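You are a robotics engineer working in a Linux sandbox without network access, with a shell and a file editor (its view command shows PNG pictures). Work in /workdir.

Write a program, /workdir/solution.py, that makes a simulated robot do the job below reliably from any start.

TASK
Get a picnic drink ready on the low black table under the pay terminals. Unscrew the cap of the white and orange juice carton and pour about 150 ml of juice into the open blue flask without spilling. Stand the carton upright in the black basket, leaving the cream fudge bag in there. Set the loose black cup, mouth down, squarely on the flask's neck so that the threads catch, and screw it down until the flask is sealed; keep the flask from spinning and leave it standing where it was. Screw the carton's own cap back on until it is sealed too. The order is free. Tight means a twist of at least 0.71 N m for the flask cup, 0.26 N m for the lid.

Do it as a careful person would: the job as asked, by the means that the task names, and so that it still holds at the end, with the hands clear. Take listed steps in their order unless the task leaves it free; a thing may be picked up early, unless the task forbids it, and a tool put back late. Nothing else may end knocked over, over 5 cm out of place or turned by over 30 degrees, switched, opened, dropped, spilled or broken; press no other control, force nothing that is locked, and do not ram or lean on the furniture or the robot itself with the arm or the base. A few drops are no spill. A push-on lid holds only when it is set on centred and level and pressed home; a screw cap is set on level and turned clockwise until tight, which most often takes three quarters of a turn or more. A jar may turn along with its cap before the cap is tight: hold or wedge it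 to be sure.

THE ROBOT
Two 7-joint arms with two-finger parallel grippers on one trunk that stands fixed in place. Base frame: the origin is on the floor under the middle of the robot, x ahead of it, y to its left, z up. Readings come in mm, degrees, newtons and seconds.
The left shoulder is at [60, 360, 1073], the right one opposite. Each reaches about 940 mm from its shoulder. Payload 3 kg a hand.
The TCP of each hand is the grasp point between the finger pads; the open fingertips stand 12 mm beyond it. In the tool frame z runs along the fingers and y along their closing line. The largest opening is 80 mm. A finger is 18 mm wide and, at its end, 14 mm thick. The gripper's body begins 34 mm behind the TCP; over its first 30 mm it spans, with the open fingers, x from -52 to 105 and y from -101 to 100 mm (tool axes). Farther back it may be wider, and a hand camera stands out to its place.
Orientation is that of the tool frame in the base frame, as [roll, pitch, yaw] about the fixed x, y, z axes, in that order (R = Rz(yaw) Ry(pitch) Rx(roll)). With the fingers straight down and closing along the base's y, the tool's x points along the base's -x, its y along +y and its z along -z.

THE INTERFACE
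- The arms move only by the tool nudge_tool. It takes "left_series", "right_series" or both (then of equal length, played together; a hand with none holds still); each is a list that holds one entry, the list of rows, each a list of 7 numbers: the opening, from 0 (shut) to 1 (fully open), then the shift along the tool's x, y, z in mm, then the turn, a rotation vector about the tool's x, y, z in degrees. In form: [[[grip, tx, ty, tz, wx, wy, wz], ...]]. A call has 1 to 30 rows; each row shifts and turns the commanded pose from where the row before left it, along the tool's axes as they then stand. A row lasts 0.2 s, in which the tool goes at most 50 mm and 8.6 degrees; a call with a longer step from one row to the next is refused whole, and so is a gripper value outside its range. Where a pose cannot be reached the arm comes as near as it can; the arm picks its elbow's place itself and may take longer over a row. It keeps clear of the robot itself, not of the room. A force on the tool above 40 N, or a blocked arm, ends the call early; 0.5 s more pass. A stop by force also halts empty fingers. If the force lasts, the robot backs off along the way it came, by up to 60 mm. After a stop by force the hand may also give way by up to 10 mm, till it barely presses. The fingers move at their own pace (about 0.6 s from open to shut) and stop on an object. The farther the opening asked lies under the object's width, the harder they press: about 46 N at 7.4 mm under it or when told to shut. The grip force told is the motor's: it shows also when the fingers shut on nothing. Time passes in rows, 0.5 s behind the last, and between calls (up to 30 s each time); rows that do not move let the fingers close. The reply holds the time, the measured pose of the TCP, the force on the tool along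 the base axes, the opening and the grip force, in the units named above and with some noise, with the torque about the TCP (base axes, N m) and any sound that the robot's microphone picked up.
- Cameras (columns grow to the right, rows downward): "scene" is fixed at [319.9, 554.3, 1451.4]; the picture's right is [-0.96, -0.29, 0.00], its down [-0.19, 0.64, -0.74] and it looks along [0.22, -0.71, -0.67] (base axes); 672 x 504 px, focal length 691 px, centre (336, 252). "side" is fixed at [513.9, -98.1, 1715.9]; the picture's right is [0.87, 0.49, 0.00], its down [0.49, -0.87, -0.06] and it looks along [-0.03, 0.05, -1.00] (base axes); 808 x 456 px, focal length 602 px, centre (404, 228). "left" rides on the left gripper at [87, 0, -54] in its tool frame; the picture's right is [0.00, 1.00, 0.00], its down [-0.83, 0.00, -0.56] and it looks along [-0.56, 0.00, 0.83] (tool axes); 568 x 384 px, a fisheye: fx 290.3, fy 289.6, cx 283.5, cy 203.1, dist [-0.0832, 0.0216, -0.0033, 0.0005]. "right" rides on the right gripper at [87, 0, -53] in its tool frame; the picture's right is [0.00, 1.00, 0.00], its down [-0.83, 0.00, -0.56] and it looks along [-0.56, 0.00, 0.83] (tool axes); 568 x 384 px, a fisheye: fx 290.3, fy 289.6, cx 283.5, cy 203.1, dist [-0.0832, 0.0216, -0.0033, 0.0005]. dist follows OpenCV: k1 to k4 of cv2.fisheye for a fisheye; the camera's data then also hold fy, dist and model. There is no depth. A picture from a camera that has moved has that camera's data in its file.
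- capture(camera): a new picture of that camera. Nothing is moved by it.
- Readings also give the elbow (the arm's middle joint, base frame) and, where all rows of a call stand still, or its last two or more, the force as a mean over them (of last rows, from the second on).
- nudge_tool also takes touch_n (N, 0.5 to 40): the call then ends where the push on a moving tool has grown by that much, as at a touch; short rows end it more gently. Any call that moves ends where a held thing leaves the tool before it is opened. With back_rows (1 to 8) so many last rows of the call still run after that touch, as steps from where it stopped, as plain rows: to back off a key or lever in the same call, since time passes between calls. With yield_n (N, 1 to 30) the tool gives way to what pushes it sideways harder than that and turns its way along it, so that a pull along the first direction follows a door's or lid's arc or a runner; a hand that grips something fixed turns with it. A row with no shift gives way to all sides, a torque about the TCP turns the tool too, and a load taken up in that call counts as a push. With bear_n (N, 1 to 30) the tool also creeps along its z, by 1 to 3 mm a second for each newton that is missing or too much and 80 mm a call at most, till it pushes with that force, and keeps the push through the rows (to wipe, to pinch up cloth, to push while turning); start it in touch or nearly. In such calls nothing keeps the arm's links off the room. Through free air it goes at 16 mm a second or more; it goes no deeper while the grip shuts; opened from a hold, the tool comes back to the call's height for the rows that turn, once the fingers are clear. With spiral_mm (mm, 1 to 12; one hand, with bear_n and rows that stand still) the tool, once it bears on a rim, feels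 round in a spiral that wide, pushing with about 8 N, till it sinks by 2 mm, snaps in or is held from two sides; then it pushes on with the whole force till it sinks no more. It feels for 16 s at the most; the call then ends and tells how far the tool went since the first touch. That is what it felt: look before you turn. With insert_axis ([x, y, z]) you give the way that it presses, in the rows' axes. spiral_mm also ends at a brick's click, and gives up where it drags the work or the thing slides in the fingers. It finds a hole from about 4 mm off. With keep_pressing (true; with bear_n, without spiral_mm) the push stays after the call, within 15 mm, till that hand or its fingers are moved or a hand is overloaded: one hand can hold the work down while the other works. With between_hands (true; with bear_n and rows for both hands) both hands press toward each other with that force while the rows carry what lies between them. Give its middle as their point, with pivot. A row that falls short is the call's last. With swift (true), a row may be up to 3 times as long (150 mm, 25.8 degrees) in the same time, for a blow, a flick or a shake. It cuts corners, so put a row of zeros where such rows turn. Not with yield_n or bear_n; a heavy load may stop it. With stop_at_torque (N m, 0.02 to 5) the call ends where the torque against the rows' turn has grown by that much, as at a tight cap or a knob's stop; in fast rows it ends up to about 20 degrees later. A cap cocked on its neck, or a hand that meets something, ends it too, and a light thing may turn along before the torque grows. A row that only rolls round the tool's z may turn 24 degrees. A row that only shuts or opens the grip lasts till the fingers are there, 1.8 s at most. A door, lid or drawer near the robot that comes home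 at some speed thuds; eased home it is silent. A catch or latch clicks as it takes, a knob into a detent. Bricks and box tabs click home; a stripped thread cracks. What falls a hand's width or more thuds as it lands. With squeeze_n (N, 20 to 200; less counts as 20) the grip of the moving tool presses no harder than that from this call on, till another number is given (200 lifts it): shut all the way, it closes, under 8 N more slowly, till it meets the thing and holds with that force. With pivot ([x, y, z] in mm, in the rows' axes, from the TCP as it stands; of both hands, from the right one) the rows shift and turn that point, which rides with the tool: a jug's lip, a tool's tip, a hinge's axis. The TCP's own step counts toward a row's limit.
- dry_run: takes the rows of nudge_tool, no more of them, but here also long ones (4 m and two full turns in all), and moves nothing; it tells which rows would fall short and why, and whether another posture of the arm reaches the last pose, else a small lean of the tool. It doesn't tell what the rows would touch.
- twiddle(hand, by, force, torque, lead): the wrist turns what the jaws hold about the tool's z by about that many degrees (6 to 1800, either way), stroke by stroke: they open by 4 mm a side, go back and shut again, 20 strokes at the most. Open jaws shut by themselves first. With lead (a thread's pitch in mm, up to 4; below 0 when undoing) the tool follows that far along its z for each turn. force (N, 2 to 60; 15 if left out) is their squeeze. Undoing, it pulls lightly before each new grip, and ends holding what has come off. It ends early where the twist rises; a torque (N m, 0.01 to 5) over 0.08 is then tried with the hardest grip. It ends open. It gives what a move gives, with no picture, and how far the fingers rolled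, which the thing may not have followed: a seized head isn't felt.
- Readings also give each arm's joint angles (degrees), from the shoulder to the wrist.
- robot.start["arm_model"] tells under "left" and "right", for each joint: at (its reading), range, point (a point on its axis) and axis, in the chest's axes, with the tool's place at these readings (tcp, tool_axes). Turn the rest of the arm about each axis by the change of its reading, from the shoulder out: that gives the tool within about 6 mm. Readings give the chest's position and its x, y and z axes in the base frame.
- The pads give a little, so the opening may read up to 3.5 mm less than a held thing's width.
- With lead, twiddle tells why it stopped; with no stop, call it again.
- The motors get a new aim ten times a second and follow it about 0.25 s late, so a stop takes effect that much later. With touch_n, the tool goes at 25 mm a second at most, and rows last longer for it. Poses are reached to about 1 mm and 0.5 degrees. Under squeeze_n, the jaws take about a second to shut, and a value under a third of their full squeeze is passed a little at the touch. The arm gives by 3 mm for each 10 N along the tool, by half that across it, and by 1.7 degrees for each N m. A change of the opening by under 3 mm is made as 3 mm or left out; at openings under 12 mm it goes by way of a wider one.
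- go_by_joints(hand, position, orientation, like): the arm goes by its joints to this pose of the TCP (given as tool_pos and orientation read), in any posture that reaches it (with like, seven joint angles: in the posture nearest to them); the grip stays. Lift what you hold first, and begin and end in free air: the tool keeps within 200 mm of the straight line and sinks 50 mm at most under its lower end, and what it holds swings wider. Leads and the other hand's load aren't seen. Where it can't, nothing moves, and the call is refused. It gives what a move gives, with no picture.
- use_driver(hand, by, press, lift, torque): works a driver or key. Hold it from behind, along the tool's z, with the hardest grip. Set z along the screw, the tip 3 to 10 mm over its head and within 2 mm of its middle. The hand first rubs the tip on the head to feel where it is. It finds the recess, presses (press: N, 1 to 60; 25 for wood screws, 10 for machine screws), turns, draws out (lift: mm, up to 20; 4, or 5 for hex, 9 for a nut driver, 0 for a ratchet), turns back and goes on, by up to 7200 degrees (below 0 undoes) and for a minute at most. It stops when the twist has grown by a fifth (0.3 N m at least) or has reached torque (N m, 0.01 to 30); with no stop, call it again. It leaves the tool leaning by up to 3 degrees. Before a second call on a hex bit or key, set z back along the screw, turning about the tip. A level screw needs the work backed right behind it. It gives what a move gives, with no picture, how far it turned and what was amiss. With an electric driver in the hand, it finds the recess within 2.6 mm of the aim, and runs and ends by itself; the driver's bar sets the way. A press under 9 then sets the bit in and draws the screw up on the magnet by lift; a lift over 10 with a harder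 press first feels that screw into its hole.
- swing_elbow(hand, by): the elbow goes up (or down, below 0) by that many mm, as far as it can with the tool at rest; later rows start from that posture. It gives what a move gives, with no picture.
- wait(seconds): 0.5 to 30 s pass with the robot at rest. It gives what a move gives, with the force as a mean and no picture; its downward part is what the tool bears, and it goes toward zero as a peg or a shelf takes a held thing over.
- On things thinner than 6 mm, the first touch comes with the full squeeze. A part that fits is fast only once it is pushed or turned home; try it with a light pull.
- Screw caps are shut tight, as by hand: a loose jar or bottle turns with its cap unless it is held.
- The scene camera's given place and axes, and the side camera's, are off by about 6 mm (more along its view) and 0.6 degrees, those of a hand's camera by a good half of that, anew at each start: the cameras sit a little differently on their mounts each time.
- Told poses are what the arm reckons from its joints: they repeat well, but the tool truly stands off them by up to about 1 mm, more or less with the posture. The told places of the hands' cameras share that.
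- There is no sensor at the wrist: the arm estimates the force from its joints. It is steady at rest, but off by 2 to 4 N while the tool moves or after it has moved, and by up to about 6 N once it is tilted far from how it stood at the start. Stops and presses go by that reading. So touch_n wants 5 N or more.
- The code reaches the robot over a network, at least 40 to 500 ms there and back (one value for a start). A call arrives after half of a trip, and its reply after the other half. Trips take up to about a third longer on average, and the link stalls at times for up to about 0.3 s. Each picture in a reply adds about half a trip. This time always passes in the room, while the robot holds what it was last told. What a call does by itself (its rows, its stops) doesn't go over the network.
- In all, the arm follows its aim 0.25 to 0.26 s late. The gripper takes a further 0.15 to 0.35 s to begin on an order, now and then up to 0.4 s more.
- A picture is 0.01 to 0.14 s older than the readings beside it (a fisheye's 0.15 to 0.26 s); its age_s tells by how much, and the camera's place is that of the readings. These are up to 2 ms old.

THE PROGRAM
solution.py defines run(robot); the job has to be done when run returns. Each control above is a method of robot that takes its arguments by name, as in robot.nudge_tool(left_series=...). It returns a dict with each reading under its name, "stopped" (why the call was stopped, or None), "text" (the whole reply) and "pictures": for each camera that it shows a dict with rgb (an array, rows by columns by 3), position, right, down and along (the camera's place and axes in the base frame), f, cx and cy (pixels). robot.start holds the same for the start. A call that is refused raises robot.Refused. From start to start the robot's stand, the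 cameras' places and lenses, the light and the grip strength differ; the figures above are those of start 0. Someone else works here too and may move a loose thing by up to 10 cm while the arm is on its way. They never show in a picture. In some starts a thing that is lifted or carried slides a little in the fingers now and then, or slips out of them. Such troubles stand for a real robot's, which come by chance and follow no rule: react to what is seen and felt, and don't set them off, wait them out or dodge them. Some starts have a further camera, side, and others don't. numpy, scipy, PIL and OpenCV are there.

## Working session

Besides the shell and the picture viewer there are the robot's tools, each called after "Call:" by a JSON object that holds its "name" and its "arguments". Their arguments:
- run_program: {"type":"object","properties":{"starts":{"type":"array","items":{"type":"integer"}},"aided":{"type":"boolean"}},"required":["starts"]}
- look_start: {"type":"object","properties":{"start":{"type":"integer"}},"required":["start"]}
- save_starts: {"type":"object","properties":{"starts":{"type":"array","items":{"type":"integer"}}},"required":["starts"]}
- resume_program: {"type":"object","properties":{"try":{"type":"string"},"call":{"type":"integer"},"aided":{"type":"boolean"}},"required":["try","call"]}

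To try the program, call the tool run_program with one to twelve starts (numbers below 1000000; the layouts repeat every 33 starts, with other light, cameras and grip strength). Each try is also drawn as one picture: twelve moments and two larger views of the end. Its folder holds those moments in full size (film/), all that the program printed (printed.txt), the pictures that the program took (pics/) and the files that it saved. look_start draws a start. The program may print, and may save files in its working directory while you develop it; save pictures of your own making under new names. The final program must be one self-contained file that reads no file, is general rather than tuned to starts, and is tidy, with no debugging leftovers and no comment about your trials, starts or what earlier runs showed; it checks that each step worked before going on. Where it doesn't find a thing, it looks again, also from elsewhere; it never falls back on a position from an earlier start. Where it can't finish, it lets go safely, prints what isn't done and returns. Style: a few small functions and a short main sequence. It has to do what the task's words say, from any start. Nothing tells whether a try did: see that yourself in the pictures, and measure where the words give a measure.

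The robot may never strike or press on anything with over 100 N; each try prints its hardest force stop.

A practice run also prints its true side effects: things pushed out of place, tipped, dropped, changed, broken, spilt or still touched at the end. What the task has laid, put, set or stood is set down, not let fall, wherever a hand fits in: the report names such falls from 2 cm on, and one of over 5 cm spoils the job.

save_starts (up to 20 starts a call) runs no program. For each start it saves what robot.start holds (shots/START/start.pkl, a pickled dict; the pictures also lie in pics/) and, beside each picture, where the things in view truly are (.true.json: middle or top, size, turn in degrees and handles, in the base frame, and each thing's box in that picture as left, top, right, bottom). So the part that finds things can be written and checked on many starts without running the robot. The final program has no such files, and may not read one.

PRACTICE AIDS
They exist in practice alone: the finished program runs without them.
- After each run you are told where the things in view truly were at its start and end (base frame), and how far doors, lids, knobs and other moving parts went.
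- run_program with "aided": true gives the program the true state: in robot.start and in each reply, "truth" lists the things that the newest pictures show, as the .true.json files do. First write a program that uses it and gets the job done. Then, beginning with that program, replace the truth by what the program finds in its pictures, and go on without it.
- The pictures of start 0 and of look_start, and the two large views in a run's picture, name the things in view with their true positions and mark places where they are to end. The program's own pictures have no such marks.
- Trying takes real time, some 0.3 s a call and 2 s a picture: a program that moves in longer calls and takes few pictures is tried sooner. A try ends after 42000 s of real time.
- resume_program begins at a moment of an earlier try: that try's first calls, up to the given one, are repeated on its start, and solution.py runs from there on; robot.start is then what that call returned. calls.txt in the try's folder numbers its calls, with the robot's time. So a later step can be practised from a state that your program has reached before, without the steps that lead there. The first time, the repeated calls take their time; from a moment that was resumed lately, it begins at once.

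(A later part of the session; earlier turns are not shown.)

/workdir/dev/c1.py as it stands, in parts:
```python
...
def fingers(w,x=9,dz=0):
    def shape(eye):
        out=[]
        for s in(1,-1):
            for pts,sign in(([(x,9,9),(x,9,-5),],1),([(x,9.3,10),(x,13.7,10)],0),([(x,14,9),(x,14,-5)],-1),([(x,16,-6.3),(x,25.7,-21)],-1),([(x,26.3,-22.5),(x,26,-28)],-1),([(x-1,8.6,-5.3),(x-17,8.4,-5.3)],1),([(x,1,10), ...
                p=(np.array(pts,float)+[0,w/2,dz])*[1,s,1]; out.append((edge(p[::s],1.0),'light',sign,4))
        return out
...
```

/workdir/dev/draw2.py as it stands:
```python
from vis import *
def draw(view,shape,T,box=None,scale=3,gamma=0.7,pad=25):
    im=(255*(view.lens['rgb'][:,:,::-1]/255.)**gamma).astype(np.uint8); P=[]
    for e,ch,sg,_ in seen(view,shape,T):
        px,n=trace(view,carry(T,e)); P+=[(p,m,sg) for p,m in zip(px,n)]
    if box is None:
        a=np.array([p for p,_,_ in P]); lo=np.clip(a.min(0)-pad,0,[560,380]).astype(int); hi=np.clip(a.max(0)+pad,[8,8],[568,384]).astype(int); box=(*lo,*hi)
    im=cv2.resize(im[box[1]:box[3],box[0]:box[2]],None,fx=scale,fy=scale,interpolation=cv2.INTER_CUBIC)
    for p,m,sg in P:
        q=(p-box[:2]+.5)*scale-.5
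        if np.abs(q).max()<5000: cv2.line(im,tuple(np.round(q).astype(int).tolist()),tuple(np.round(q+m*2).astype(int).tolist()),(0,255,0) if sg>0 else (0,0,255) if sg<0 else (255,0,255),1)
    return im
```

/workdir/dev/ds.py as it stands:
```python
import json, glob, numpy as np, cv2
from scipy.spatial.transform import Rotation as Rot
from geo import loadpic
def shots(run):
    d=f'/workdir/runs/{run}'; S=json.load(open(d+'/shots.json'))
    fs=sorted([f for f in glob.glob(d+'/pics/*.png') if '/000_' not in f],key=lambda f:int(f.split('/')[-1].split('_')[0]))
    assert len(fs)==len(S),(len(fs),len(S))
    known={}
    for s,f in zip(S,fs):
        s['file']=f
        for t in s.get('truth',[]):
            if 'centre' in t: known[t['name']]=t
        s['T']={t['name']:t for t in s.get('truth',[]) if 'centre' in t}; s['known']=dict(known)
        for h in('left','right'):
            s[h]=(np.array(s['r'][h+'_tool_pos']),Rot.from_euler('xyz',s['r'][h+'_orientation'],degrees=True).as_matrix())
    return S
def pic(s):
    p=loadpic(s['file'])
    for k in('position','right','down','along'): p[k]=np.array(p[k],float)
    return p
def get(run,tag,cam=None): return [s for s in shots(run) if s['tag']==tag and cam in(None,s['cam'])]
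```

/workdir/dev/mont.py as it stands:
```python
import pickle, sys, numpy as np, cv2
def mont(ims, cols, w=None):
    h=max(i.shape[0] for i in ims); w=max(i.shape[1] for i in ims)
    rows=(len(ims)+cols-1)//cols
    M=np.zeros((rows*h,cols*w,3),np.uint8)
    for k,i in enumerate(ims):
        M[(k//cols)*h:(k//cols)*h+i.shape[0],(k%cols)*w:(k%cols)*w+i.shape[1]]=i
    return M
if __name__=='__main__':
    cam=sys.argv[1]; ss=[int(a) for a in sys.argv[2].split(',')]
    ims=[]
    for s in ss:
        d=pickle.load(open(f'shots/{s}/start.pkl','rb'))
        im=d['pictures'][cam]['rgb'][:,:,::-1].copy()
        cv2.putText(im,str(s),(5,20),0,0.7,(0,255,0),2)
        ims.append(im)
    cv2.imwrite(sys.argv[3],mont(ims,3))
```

View /workdir/dev/m1.png

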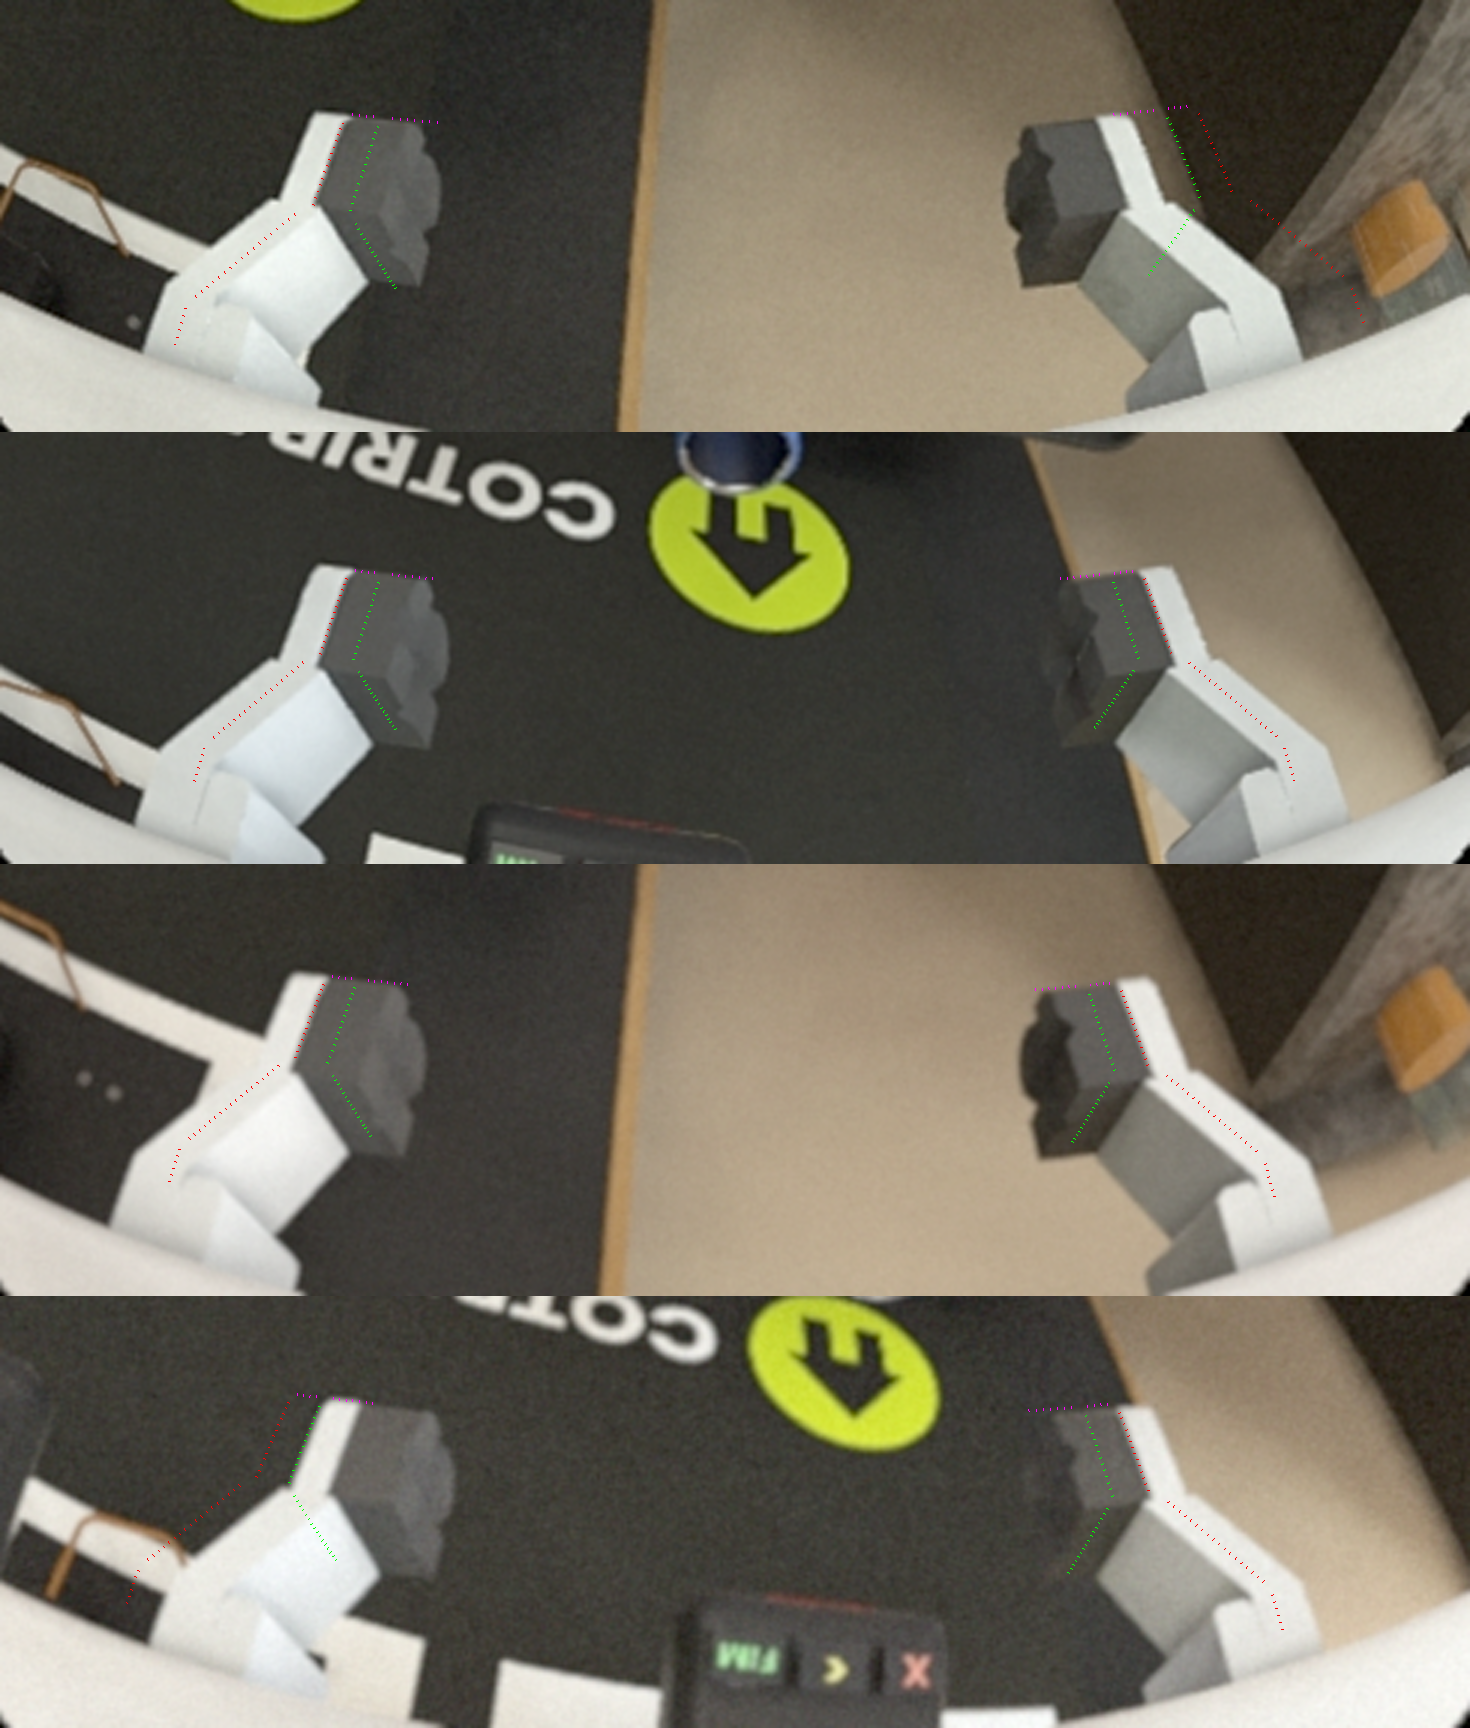

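```bash
cd /workdir/dev && python3 - <<'EOF'
s=open('c1.py').read()
a=s.index("            for pts,sign in("); b=s.index("                p=(np")
s=s[:a]+"            for pts,sign in(([(x,9,9),(x,9,-5),],-1),([(x,9.5,10),(x,13.5,10)],1),([(x,14,9),(x,14,-5)],1),([(x,16,-6.3),(x,25.7,-21)],1),([(x,26.3,-22.5),(x,26,-28)],1),([(x-1,8.6,-5.3),(x-17,8.4,-5.3)],-1),([(x,1,10),(x,8,10)],0)):\n"+s[b:]
open('c1.py','w').write(s)
EOF
python3 c1.py
```

```text
9.114301443099976 [ 0.89  0.44 -0.72  0.06 -0.02 -0.04  0.87  0.87] [2.72 2.42 3.82 0.03 0.08 0.18 0.06 0.05]
[0.88 0.89 0.8  0.84 0.83 0.82 0.73 0.87 0.92 0.81 0.96 0.97 0.82 0.92 0.88 0.94 0.84 0.91 0.78 0.84 0.89 0.84 0.89 0.91 0.82 0.95 0.91 0.93 0.85 0.98 0.88 0.93 0.91 0.89 0.87 0.87 0.94 0.92 0.82
 0.91 0.89 0.87 0.91 0.84 0.94 0.92 0.92 0.92 0.85 0.83 0.91 0.74 0.8  0.89 0.91 0.91 0.75 0.94 0.75 0.84 0.83 0.8  0.89 0.78 0.93 0.91]
[0.92 0.85 0.84 0.81 0.83 0.89 0.9  0.81 0.93 0.75 0.93 0.92 0.89 0.84 0.82 0.8  0.77 0.83 0.74 0.89 0.89 0.84 0.93 0.91 0.88 0.78 0.91 0.84 0.93 0.96 0.9  0.93 0.85 0.91 0.93 0.92 0.9  0.91 0.88
 0.95 0.91 0.84 0.9  0.85 0.9  0.81 0.91 0.88 0.9  0.82 0.93 0.87 0.89 0.82 0.93 0.89 0.91 0.89 0.9  0.88 0.8  0.85 0.9  0.8  0.93 0.89]
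[ 2.48  0.25  0.14  0.05 -0.02 -0.01  0.86  0.89] [-0.7   0.62 -1.58  0.06 -0.02 -0.07  0.88  0.86]
```

View /workdir/dev/m1.png

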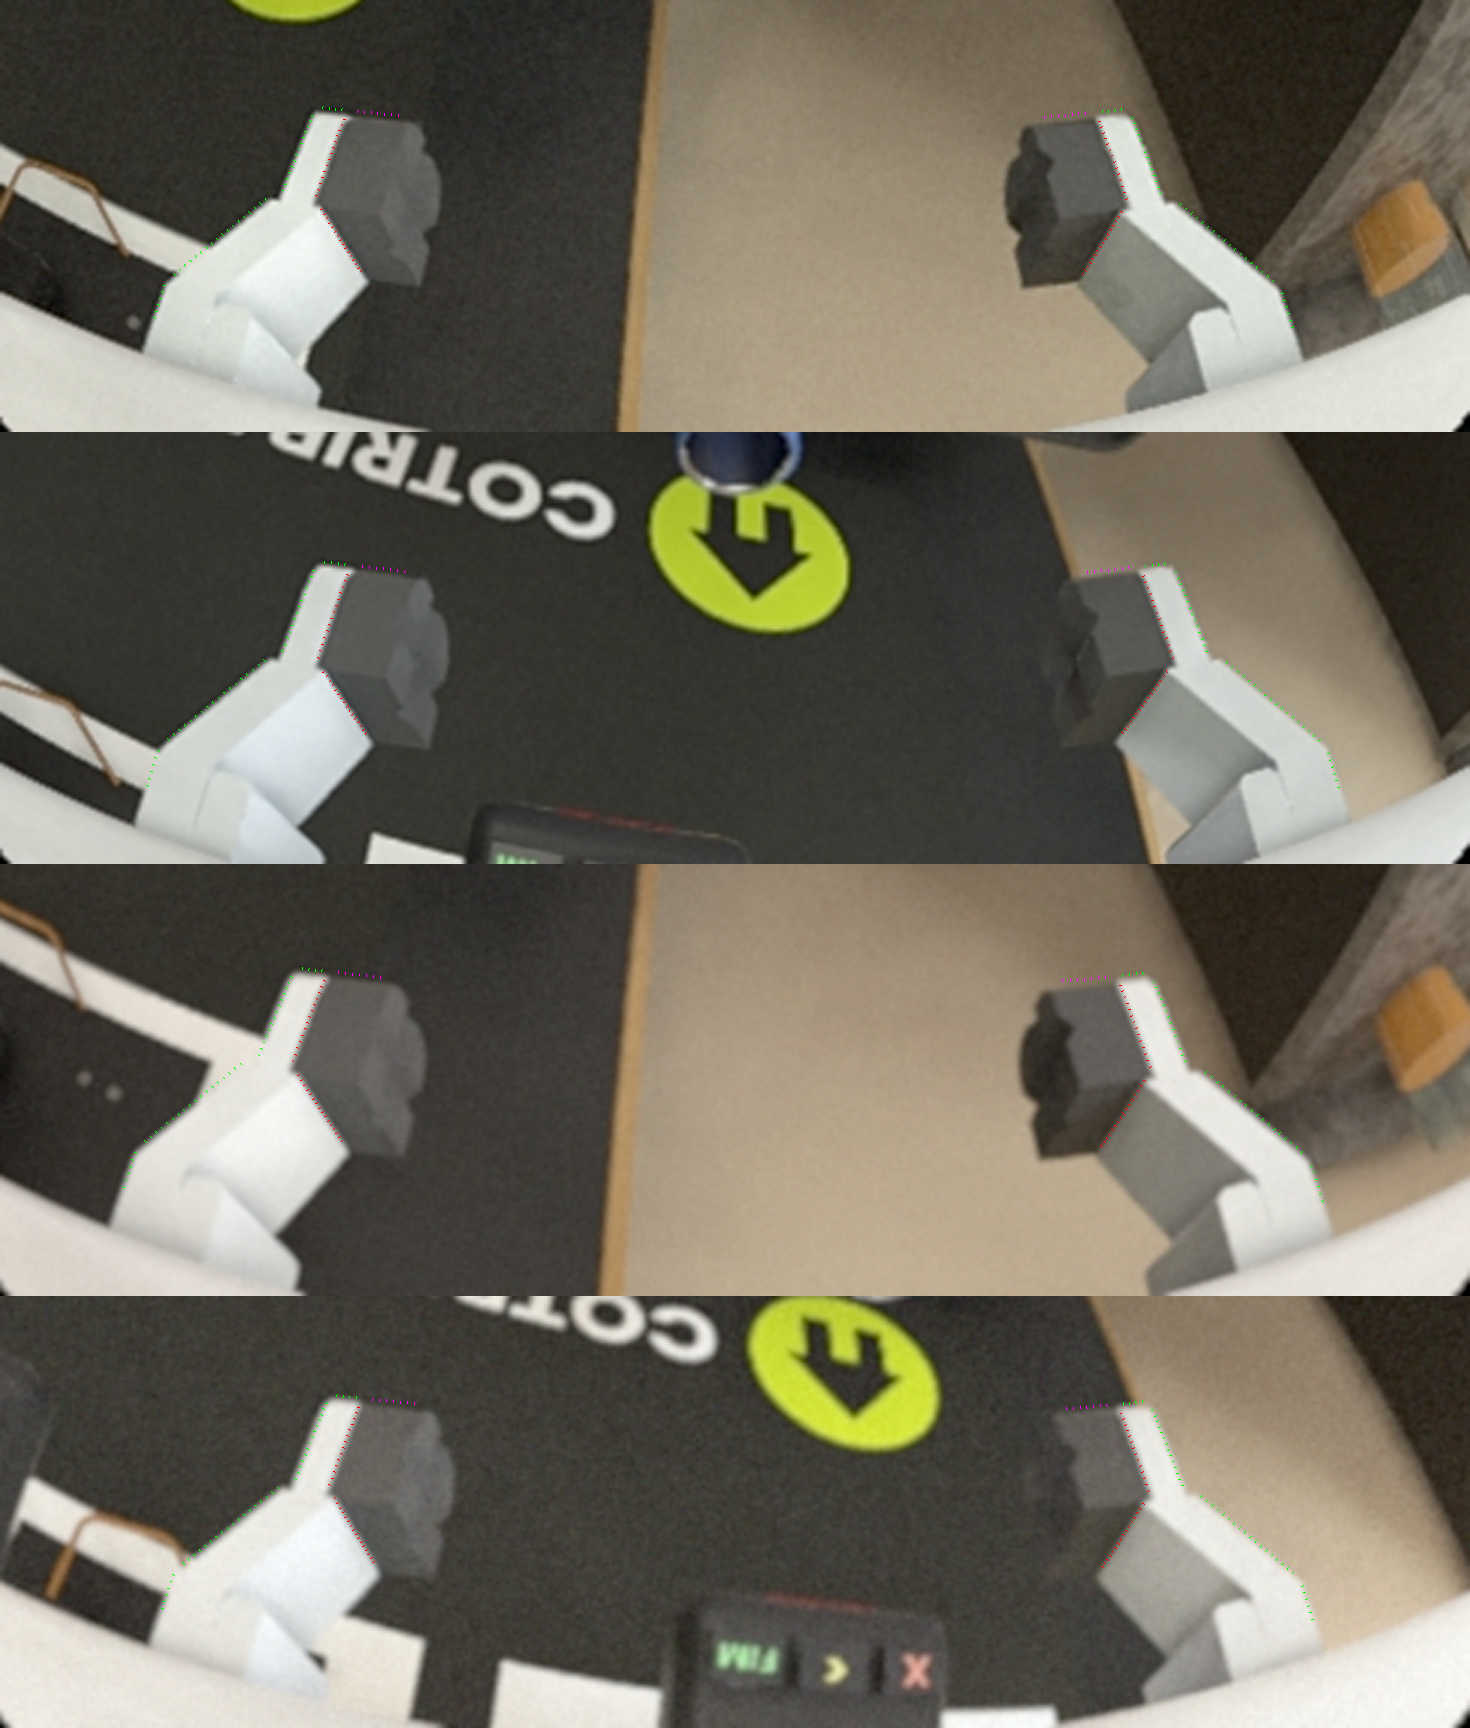

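```bash
cd /workdir; ls; ls dev; cat dev/lib.py; cat dev/e9.py
```

```text
dev
pics
runs
shots
solution.py
start0
c1.py
draw.py
draw2.py
ds.py
e1.py
e2.py
e3.py
e4.py
e5.py
e6.py
e7.py
e8.py
e9.py
geo.py
j1.py
k1.py
kin.py
lib.py
m1.png
m2.png
mk.sh
mont.py
pm.py
pourfit.py
poursim.py
s1.py
s2.py
s3.py
s4.py
s5.py
s6.py
s7.py
s8.py
s9.py
sim.py
summ.py
t1.py
t2.py
t3.py
t4.py
t5.py
t6.py
vis.py
import json, warnings
warnings.simplefilter('ignore')
import numpy as np
import cv2
from scipy.spatial.transform import Rotation as Rot
np.set_printoptions(precision=2, suppress=True, linewidth=160)
UP = np.array([0., 0., 1.])

def rot(axis, deg):
    return Rot.from_rotvec(np.radians(deg) * np.asarray(axis, float)).as_matrix()

def pose(az, dip, roll=0):
    a, d = np.radians([az, dip])
    z = np.array([np.cos(a) * np.cos(d), np.sin(a) * np.cos(d), -np.sin(d)])
    x = np.array([np.cos(a) * np.sin(d), np.sin(a) * np.sin(d), np.cos(d)])
    return np.c_[x, np.cross(z, x), z] @ rot(UP, roll)

class Bot:
    def __init__(s, robot):
        s.robot = robot; s.r = robot.start if 'left_tool_pos' in robot.start else robot.wait(seconds=0.5)
        s.grip = {h: (0.0 if s.r[h + '_grip_force'] > 5 else min(1, s.r[h + '_grip_width'] / 80)) for h in ('left', 'right')}
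        s.truth = {}
        s.note(s.r)
    def note(s, r):
        if 'left_tool_pos' in r: s.r = r
        s.last_truth = r.get('truth', [])
        for t in r.get('truth', []) or []:
            if 'centre' in t or 'basket' not in t['name']: s.truth[t['name']] = t
        return r
    def p(s, h): return np.array(s.r[h + '_tool_pos'], float)
    def R(s, h): return Rot.from_euler('xyz', s.r[h + '_orientation'], degrees=True).as_matrix()
    def f(s, h): return np.array(s.r[h + '_contact_force'], float)
    def m(s, h): return np.array(s.r[h + '_moment'], float)
    def q(s, h): return np.array(s.r[h + '_joint angles'], float)
    def w(s, h): return s.r[h + '_grip_width']
    def show(s, h, tag=''):
        print(f"{s.r['time_s']:.1f} {tag} {h} p{s.p(h)} o{s.r[h+'_orientation']} q{s.q(h).round(0)} f{s.f(h)} m{s.m(h)} w{s.w(h)} gf{s.r[h+'_grip_force']} stop={s.r['stopped']}")
    def rows(s, h, path):
        p, R = s.p(h), s.R(h); out = []
        for p2, R2 in path:
            out.append([s.grip[h], *(R.T @ (p2 - p)), *np.degrees(Rot.from_matrix(R.T @ R2).as_rotvec())])
            p, R = p2, R2
        return [[float(v) for v in r] for r in out]
    def play(s, h, rows, **kw):
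        for i in range(0, len(rows), 30):
            r = s.note(s.robot.nudge_tool(**{h + '_series': [rows[i:i + 30]]}, **kw))
            extra = [l for l in r['text'].split('\n') if not l.startswith(('left_', 'right_', 'chest', 'time_s')) and 'joints allow' not in l]
            if extra: print('   >>', ' / '.join(extra))
            if r['stopped']: break
        return r
    def line(s, h, p2=None, R2=None, mm=35, deg=7):
        p, R = s.p(h), s.R(h)
        p2 = p if p2 is None else np.asarray(p2, float); R2 = R if R2 is None else R2
        w = Rot.from_matrix(R2 @ R.T).as_rotvec()
        n = max(1, int(np.ceil(max(np.linalg.norm(p2 - p) / mm, np.degrees(np.linalg.norm(w)) / deg))))
        return [(p + (p2 - p) * k / n, Rot.from_rotvec(w * k / n).as_matrix() @ R) for k in range(1, n + 1)]
    def move(s, h, p2=None, R2=None, mm=35, deg=7, **kw):
        return s.play(h, s.rows(h, s.line(h, p2, R2, mm, deg)), **kw)
    def jaw(s, h, mm, **kw):
        s.grip[h] = float(np.clip(mm / 80, 0, 1))
        return s.play(h, [[s.grip[h], 0, 0, 0, 0, 0, 0]], **kw)
    def joints(s, h, p, R, like):
        return s.note(s.robot.go_by_joints(hand=h, position=[float(v) for v in p], orientation=[float(v) for v in Rot.from_matrix(R).as_euler('xyz', degrees=True)], like=[float(v) for v in like]))
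    def mf(s, h): return np.array(s.r[h + '_mean force'], float)
    def wait(s, t): return s.note(s.robot.wait(seconds=t))
    def pic(s, cam):
        r = s.note(s.robot.capture(camera=cam)); return r['pictures'][cam]
    def extra(s, r):
        e = [l for l in r['text'].split('\n') if not l.startswith(('left_', 'right_', 'chest', 'time_s')) and 'joints allow' not in l]
        if e: print('   >>', ' / '.join(e))
    def tr(s, *names):
        for n in names: print('   T', {k: v for k, v in s.truth.get(n, {}).items() if k not in ('box', 'size')})

import time
class Timed:
    def __init__(s, robot):
        s._r = robot; s.start = robot.start; s.Refused = robot.Refused; s.t0 = time.time(); s.log = []; s.t = robot.start.get('time_s', 0); print('WALL start', time.strftime('%H:%M:%S'))
    def __getattr__(s, name):
        def call(**kw):
            if time.time() - s.t0 > 6600: raise TimeoutError('wall')
            t = time.time(); r = getattr(s._r, name)(**kw); t2 = r.get('time_s', s.t)
            s.log.append(f"{name[:2]}{t2:.0f}:{time.time() - t:.0f}"); s.t = t2
            return r
        return call
    def report(s): print('WALL end', time.strftime('%H:%M:%S'), ' '.join(s.log))
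SHOTS = []
def xy(b, n): return np.r_[b.truth[n]['centre'][:2], 0.]
def see(b, cam, tag=''):
    old = {k: v.get('centre') for k, v in b.truth.items()}
    p = b.pic(cam); SHOTS.append(dict(tag=tag, cam=cam, position=[float(v) for v in p['position']], truth=b.last_truth, r={k: np.asarray(v).tolist() for k, v in b.r.items() if k.startswith(('left_', 'right_', 'time'))}))
    json.dump(SHOTS, open('shots.json', 'w'))
    for k, v in b.truth.items():
        if 'centre' in v and 'terminal' not in k and 'carrier' not in k and old.get(k) and np.abs(np.subtract(old[k], v['centre'])).max() > 1.5:
            print('   T', tag, k, old.get(k), '->', v['centre'], v.get('yaw'), v.get('tilt'))
def both(b, pl, pr):
    n = max(len(pl), len(pr)); pl = pl + pl[-1:] * (n - len(pl)); pr = pr + pr[-1:] * (n - len(pr))
    r = b.note(b.robot.nudge_tool(left_series=[b.rows('left', pl)], right_series=[b.rows('right', pr)])); b.extra(r)

L, Rr = 'left', 'right'
def yaw(b): return (b.truth['juice carton']['yaw'] + 45) % 90 - 45
def uncap(b):
    both(b, b.line(L, [420, 280, 1000]), b.line(Rr, [400, -220, 1000])); see(b, L, 'survey'); see(b, Rr, 'survey'); see(b, 'scene', 'survey')
    b.joints(Rr, [470, -80, 900], pose(0, 0), [72, 20, -19, 150, -124, 78, -6]); see(b, Rr, 'level')
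    for d, z in ((85, 850), (58, 765)):
        for k in range(3):
            C = xy(b, 'juice carton'); R = pose(yaw(b), 0); b.move(Rr, C + z * UP - d * R[:, 2], R); see(b, Rr, f'carton{z}'); b.show(Rr, 'look')
            if np.linalg.norm(xy(b, 'juice carton') - C) < 3: break
    b.play(Rr, b.rows(Rr, b.line(Rr, C + 725 * UP - 35 * R[:, 2], mm=20) + [(C + (725 - 25 * k / 4) * UP - (35 - 27 * k / 4) * R[:, 2], R) for k in range(1, 5)]))
    see(b, Rr, 'around'); b.jaw(Rr, 0, squeeze_n=28); b.show(Rr, 'held'); see(b, Rr, 'held'); C = xy(b, 'lid')
    b.grip[L] = 38 / 80; Rc = pose(120, 90)
    b.move(L, C + [0, 0, 870], Rc); see(b, L, 'lid870'); q7 = b.q(L)[6]; C = xy(b, 'lid')
    b.move(L, C + [0, 0, 830], mm=20); see(b, L, 'lid830')
    b.move(L, C + [0, 0, 792], mm=20); b.show(L)
    b.jaw(L, 0); b.show(L, 'cap'); b.show(Rr); see(b, L, 'lid792')
    for i in range(3):
        r = b.note(b.robot.twiddle(hand=L, by=-450, force=30, lead=-3)); b.extra(r); b.show(L, 'twiddle')
        if r['stopped'] and 'come off' in r['stopped']: break
    b.grip[L] = 0; b.move(L, b.p(L) + [0, 0, 8], mm=6); see(b, L, 'off')
    b.move(L, b.p(L) + [0, 0, 85]); b.show(L)
    d = np.degrees(Rot.from_matrix(b.R(L).T @ Rc).as_rotvec()[2]); want = b.q(L)[6] - q7
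    d += 360 * round((want - d) / 360); n = int(abs(d) / 22) + 1; print('unroll', d, want)
    b.play(L, [[0, 0, 0, 0, 0, 0, d / n]] * n); see(b, L, 'spout0')
    b.move(L, [590, max(C[1], xy(b, 'black plastic basket')[1] + 75) + 240, 930], rot([1, 0, 0], -25) @ pose(165, 90)); see(b, L, 'park'); b.show(L, 'park')
    if b.w(L) < 15: raise RuntimeError('lid lost')

def weigh(b, n=14):
    v = []
    for k in range(n):
        b.play(Rr, [[0, 2 - 4 * (k % 2), 0, 0, 0, 0, 0]]); v.append(b.f(Rr)[2])
    print('WEIGH', np.round(np.mean(v), 3), np.round(np.std(v), 2), v)

def pour(b):
    F = xy(b, 'vacuum flask'); Rl = pose(-10, 0); fw = Rl[:, 1]
    b.wait(.5); b.show(Rr, 'before lift'); p = b.p(Rr)
    b.move(Rr, p + [0, 0, 15], mm=5); b.show(Rr, 'lift'); see(b, Rr, 'lift')
    def at(t, a=13):
        Rt = Rl @ rot(UP, t); s, c = np.sin(np.radians(max(t, 60))), np.cos(np.radians(max(t, 60)))
        h = 6 + 14 * c + 34.5 * s + max(0, -a - 14 * s + 34.5 * c + 27.5) * c / s + max(0, 55 - t)
        return F + (809 + h) * UP - (a + max(0, 65 - t) * 2.1) * fw - 89 * Rt[:, 0] - 8 * Rt[:, 2], Rt
    b.move(Rr, p + [0, 0, 125]); see(b, Rr, 'up'); b.show(Rr, 'up')
    if b.w(Rr) < 50: raise RuntimeError('carton lost')
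    b.move(Rr, at(0)[0] - 50 * Rl[:, 2], Rl); see(b, Rr, 'flask0'); see(b, L, 'flask0'); F = xy(b, 'vacuum flask'); weigh(b); see(b, Rr, 'flask0')
    b.play(Rr, b.rows(Rr, b.line(Rr, *at(0)) + [at(t) for t in range(5, 56, 5)])); see(b, Rr, 'tilt55'); see(b, L, 'tilt55'); b.show(Rr); b.tr('juice carton')
    b.play(Rr, b.rows(Rr, [at(t) for t in (58, 61, 64, 67)]))
    def meter():
        b.wait(.5); print('M', round(tilt, 1), b.r['time_s'], *b.mf(Rr), *b.m(Rr)); return b.r['time_s'], b.mf(Rr)[2] / 0.0102
    tilt, poured, rate, since, done = 67, 0, 0, 0, False
    while tilt < 120 and not done:
        tilt += float(np.clip((150 - poured) / 40, 0.7, 3)); b.move(Rr, *at(tilt), deg=4); print('N', round(tilt, 1), b.r['time_s'], *b.f(Rr))
        t = b.r['time_s'] - 0.25; poured += rate * (t - since); log = [meter()]; base = None
        while True:
            log.append(meter()); t1, v1 = log[-1]; old = [e for e in log if e[0] < t1 - 0.9]
            if not old: continue
            t0, v0 = old[-1]; rate = max(0, (v1 - v0) / (t1 - t0)); since = t1 - 0.25; cycle = t1 - log[-2][0]
            if base is None:
                if rate < 1.5 and poured < 10: poured = rate = 0; break
                base = poured + 1.1 * rate * (log[0][0] - 0.25 - t) - log[0][1]
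            poured = base + v1; left = 150 - poured; delay = left / max(rate, .1) - (cycle + 0.25); print('  poured', round(poured), 'rate', round(rate, 1))
            if delay < cycle or left < 5: done = True; break
            if rate < 10 and left > rate * (3 * cycle + 1.5) * 1.2: break
    k = int(np.clip(round(delay / 0.2), 0, 8)); print('BACK', k, b.r['time_s'])
    b.play(Rr, b.rows(Rr, [at(tilt)] * k + [at(tilt - 4 * i) for i in range(1, 9)])); see(b, Rr, 'poured'); see(b, L, 'poured'); b.tr('juice carton')
    b.play(Rr, b.rows(Rr, [at(u) for u in np.linspace(tilt - 32, 0, 13)[1:]])); b.move(Rr, at(0)[0] - 50 * Rl[:, 2], Rl); b.show(Rr); weigh(b); see(b, Rr, 'flask1')

def basket(b):
    see(b, L, 'basket'); B = xy(b, 'black plastic basket'); a = b.truth['black plastic basket']['yaw']; y = np.radians(a); B = B - 15 * np.array([np.cos(y), np.sin(y), 0])
    R = pose(-7, 0); b.move(Rr, B + [0, 0, 810] - 8 * R[:, 2], R); see(b, L, 'hover'); see(b, Rr, 'hover'); b.show(Rr); b.tr('juice carton')
    b.move(Rr, b.p(Rr) + [0, 0, -92], mm=20); b.show(Rr)
    b.move(Rr, b.p(Rr) + [0, 0, -24], mm=1.5, touch_n=5); b.show(Rr, 'down'); see(b, Rr, 'down'); see(b, L, 'down')
    S = xy(b, 'juice carton'); z = b.truth['juice carton']['foot_top_z'][0] - 556
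    b.move(L, S + [0, 0, 880], pose(120, 90)); see(b, L, 'spout880'); b.tr('lid', 'juice carton'); b.show(L)
    b.move(L, S + [0, 0, 840], mm=20); see(b, L, 'spout840')
    b.move(L, S + [0, 0, 805 + z], mm=20); see(b, L, 'spout805'); b.show(L)
    b.play(L, [[0] * 7] * 5, bear_n=6); b.show(L, 'bear'); b.show(Rr); see(b, Rr, 'bear'); q7 = b.q(L)[6]
    for i in range(2):
        r = b.note(b.robot.twiddle(hand=L, by=540, force=20, torque=0.42, lead=3)); b.extra(r); b.show(L, 'twiddle'); b.show(Rr)
        if r['stopped']: break
    b.grip[L] = b.w(L) / 80; b.move(L, b.p(L) + [0, 0, 90]); see(b, Rr, 'capped'); see(b, L, 'capped'); b.tr('lid', 'juice carton')
    b.jaw(Rr, 80); b.move(Rr, b.p(Rr) - 60 * b.R(Rr)[:, 2] + [0, 0, 15], mm=20); see(b, Rr, 'left carton')
    b.grip[L] = 1; b.move(L, [540, S[1] + 200, 930])

def place_cup(b):
    R = pose(-30, 22); z = R[:, 2]; zh = pose(-30, 0)[:, 2]; back = 7 * zh
    for h, d in ((700, 90), (610, 60)):
        for k in range(3):
            U = xy(b, 'flask cup'); b.move(Rr, U + [0, 0, h] - d * z, R); see(b, Rr, f'cup{h}'); b.show(Rr, 'look')
            if np.linalg.norm(xy(b, 'flask cup') - U) < 3: break
    b.move(Rr, U + [0, 0, 603] - back, mm=12); b.show(Rr); b.jaw(Rr, 0, squeeze_n=30); b.show(Rr, 'cup'); see(b, Rr, 'cup held'); b.tr('flask cup')
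    F = xy(b, 'vacuum flask')
    b.move(Rr, b.p(Rr) + [0, 0, 40], mm=20); b.move(Rr, F + [0, 0, 790] - 120 * zh); see(b, Rr, 'cup790'); b.show(Rr); F = xy(b, 'vacuum flask'); b.tr('flask cup')
    if b.w(Rr) < 50: raise RuntimeError('cup lost')
    b.move(Rr, F + [0, 0, 875] - 110 * zh); see(b, Rr, 'cup875')
    b.move(Rr, F + [0, 0, 864] - back, mm=20); see(b, Rr, 'cup864'); b.tr('flask cup', 'vacuum flask'); b.show(Rr)
    b.move(Rr, b.p(Rr) + [0, 0, -66], mm=2.2, touch_n=6); b.show(Rr, 'cup on'); see(b, Rr, 'cup on'); b.tr('flask cup')
    b.jaw(Rr, 80); b.move(Rr, b.p(Rr) - 70 * z, mm=20); see(b, Rr, 'cup left'); b.tr('flask cup')

def screw_cup(b):
    F = xy(b, 'vacuum flask'); R = pose(-5, 0)
    b.move(Rr, F + [0, 0, 740] - 100 * R[:, 2], R); see(b, Rr, 'body740'); b.move(Rr, F + [0, 0, 655] - 75 * R[:, 2]); see(b, Rr, 'body655')
    b.move(Rr, F + [0, 0, 655] - 7 * R[:, 2], mm=10); b.show(Rr); b.jaw(Rr, 0, squeeze_n=200); b.show(Rr, 'body'); see(b, Rr, 'body held')
    b.joints(L, F + [0, 170, 890], pose(-90, 20), [0, 26, -5, 135, 85, 94, 18]); b.show(L); see(b, L, 'far')
    zc = b.truth['flask cup']['centre'][2] + 33 - 15
    def at(az, z): return F + [0, 0, z] - 7 * pose(az, 0)[:, 2], pose(az, 20)
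    p, R = at(-75, zc); b.move(L, p - 60 * R[:, 2], R); see(b, L, 'near'); b.move(L, p, mm=12); b.show(L); b.jaw(L, 0)
    for k in range(14):
        m0 = b.m(Rr)[2]; zc = b.p(L)[2]
        r = b.play(L, b.rows(L, [at(az, zc - min(1, i / 3) * 1.2) for i, az in enumerate(np.linspace(-75, -118, 13)[1:])]), stop_at_torque=0.5)
        b.show(L, f'stroke {k}'); print('     R', b.f(Rr), b.m(Rr) - [0, 0, m0], b.w(Rr))
        az = np.degrees(np.arctan2(b.R(L)[1, 2], b.R(L)[0, 2]))
        if r['stopped']:
            while az > -117 and b.m(Rr)[2] - m0 > -1.1:
                az -= 2; b.move(L, *at(az, zc - 1.2), deg=1); print('     az', round(az), 'L', b.f(L), b.m(L), 'R', b.m(Rr) - [0, 0, m0])
            if b.m(Rr)[2] - m0 <= -1.1: break
        if k % 3 == 2: see(b, L, 'stroke'); b.tr('flask cup', 'vacuum flask')
        zc = b.truth['flask cup']['centre'][2] + 18
        b.grip[L] = 1; rows = [[1, 0, 0, 0, 0, 0, 0]] + b.rows(L, [at(a, zc) for a in np.linspace(az, -75, 7)[1:]]) + [[0, 0, 0, 0, 0, 0, 0]]
        b.play(L, rows); b.grip[L] = 0
    b.jaw(L, 80); b.move(L, b.p(L) - 80 * b.R(L)[:, 2]); see(b, L, 'done'); b.tr('flask cup', 'vacuum flask')
    b.jaw(Rr, 80); b.show(Rr); see(b, Rr, 'open'); b.tr('vacuum flask'); b.move(Rr, b.p(Rr) - 75 * b.R(Rr)[:, 2], mm=15); b.move(Rr, b.p(Rr) + [-30, 0, 100]); see(b, Rr, 'end'); b.tr('vacuum flask')

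def run(robot):
    robot = Timed(robot); b = Bot(robot)
    try:
        uncap(b); pour(b); basket(b); place_cup(b); screw_cup(b)
    except Exception as e:
        import traceback; traceback.print_exc(); print('FAILED', repr(e))
        if not isinstance(e, TimeoutError): see(b, L, 'fail'); see(b, Rr, 'fail'); see(b, 'scene', 'fail')
    finally:
        robot.report()
```

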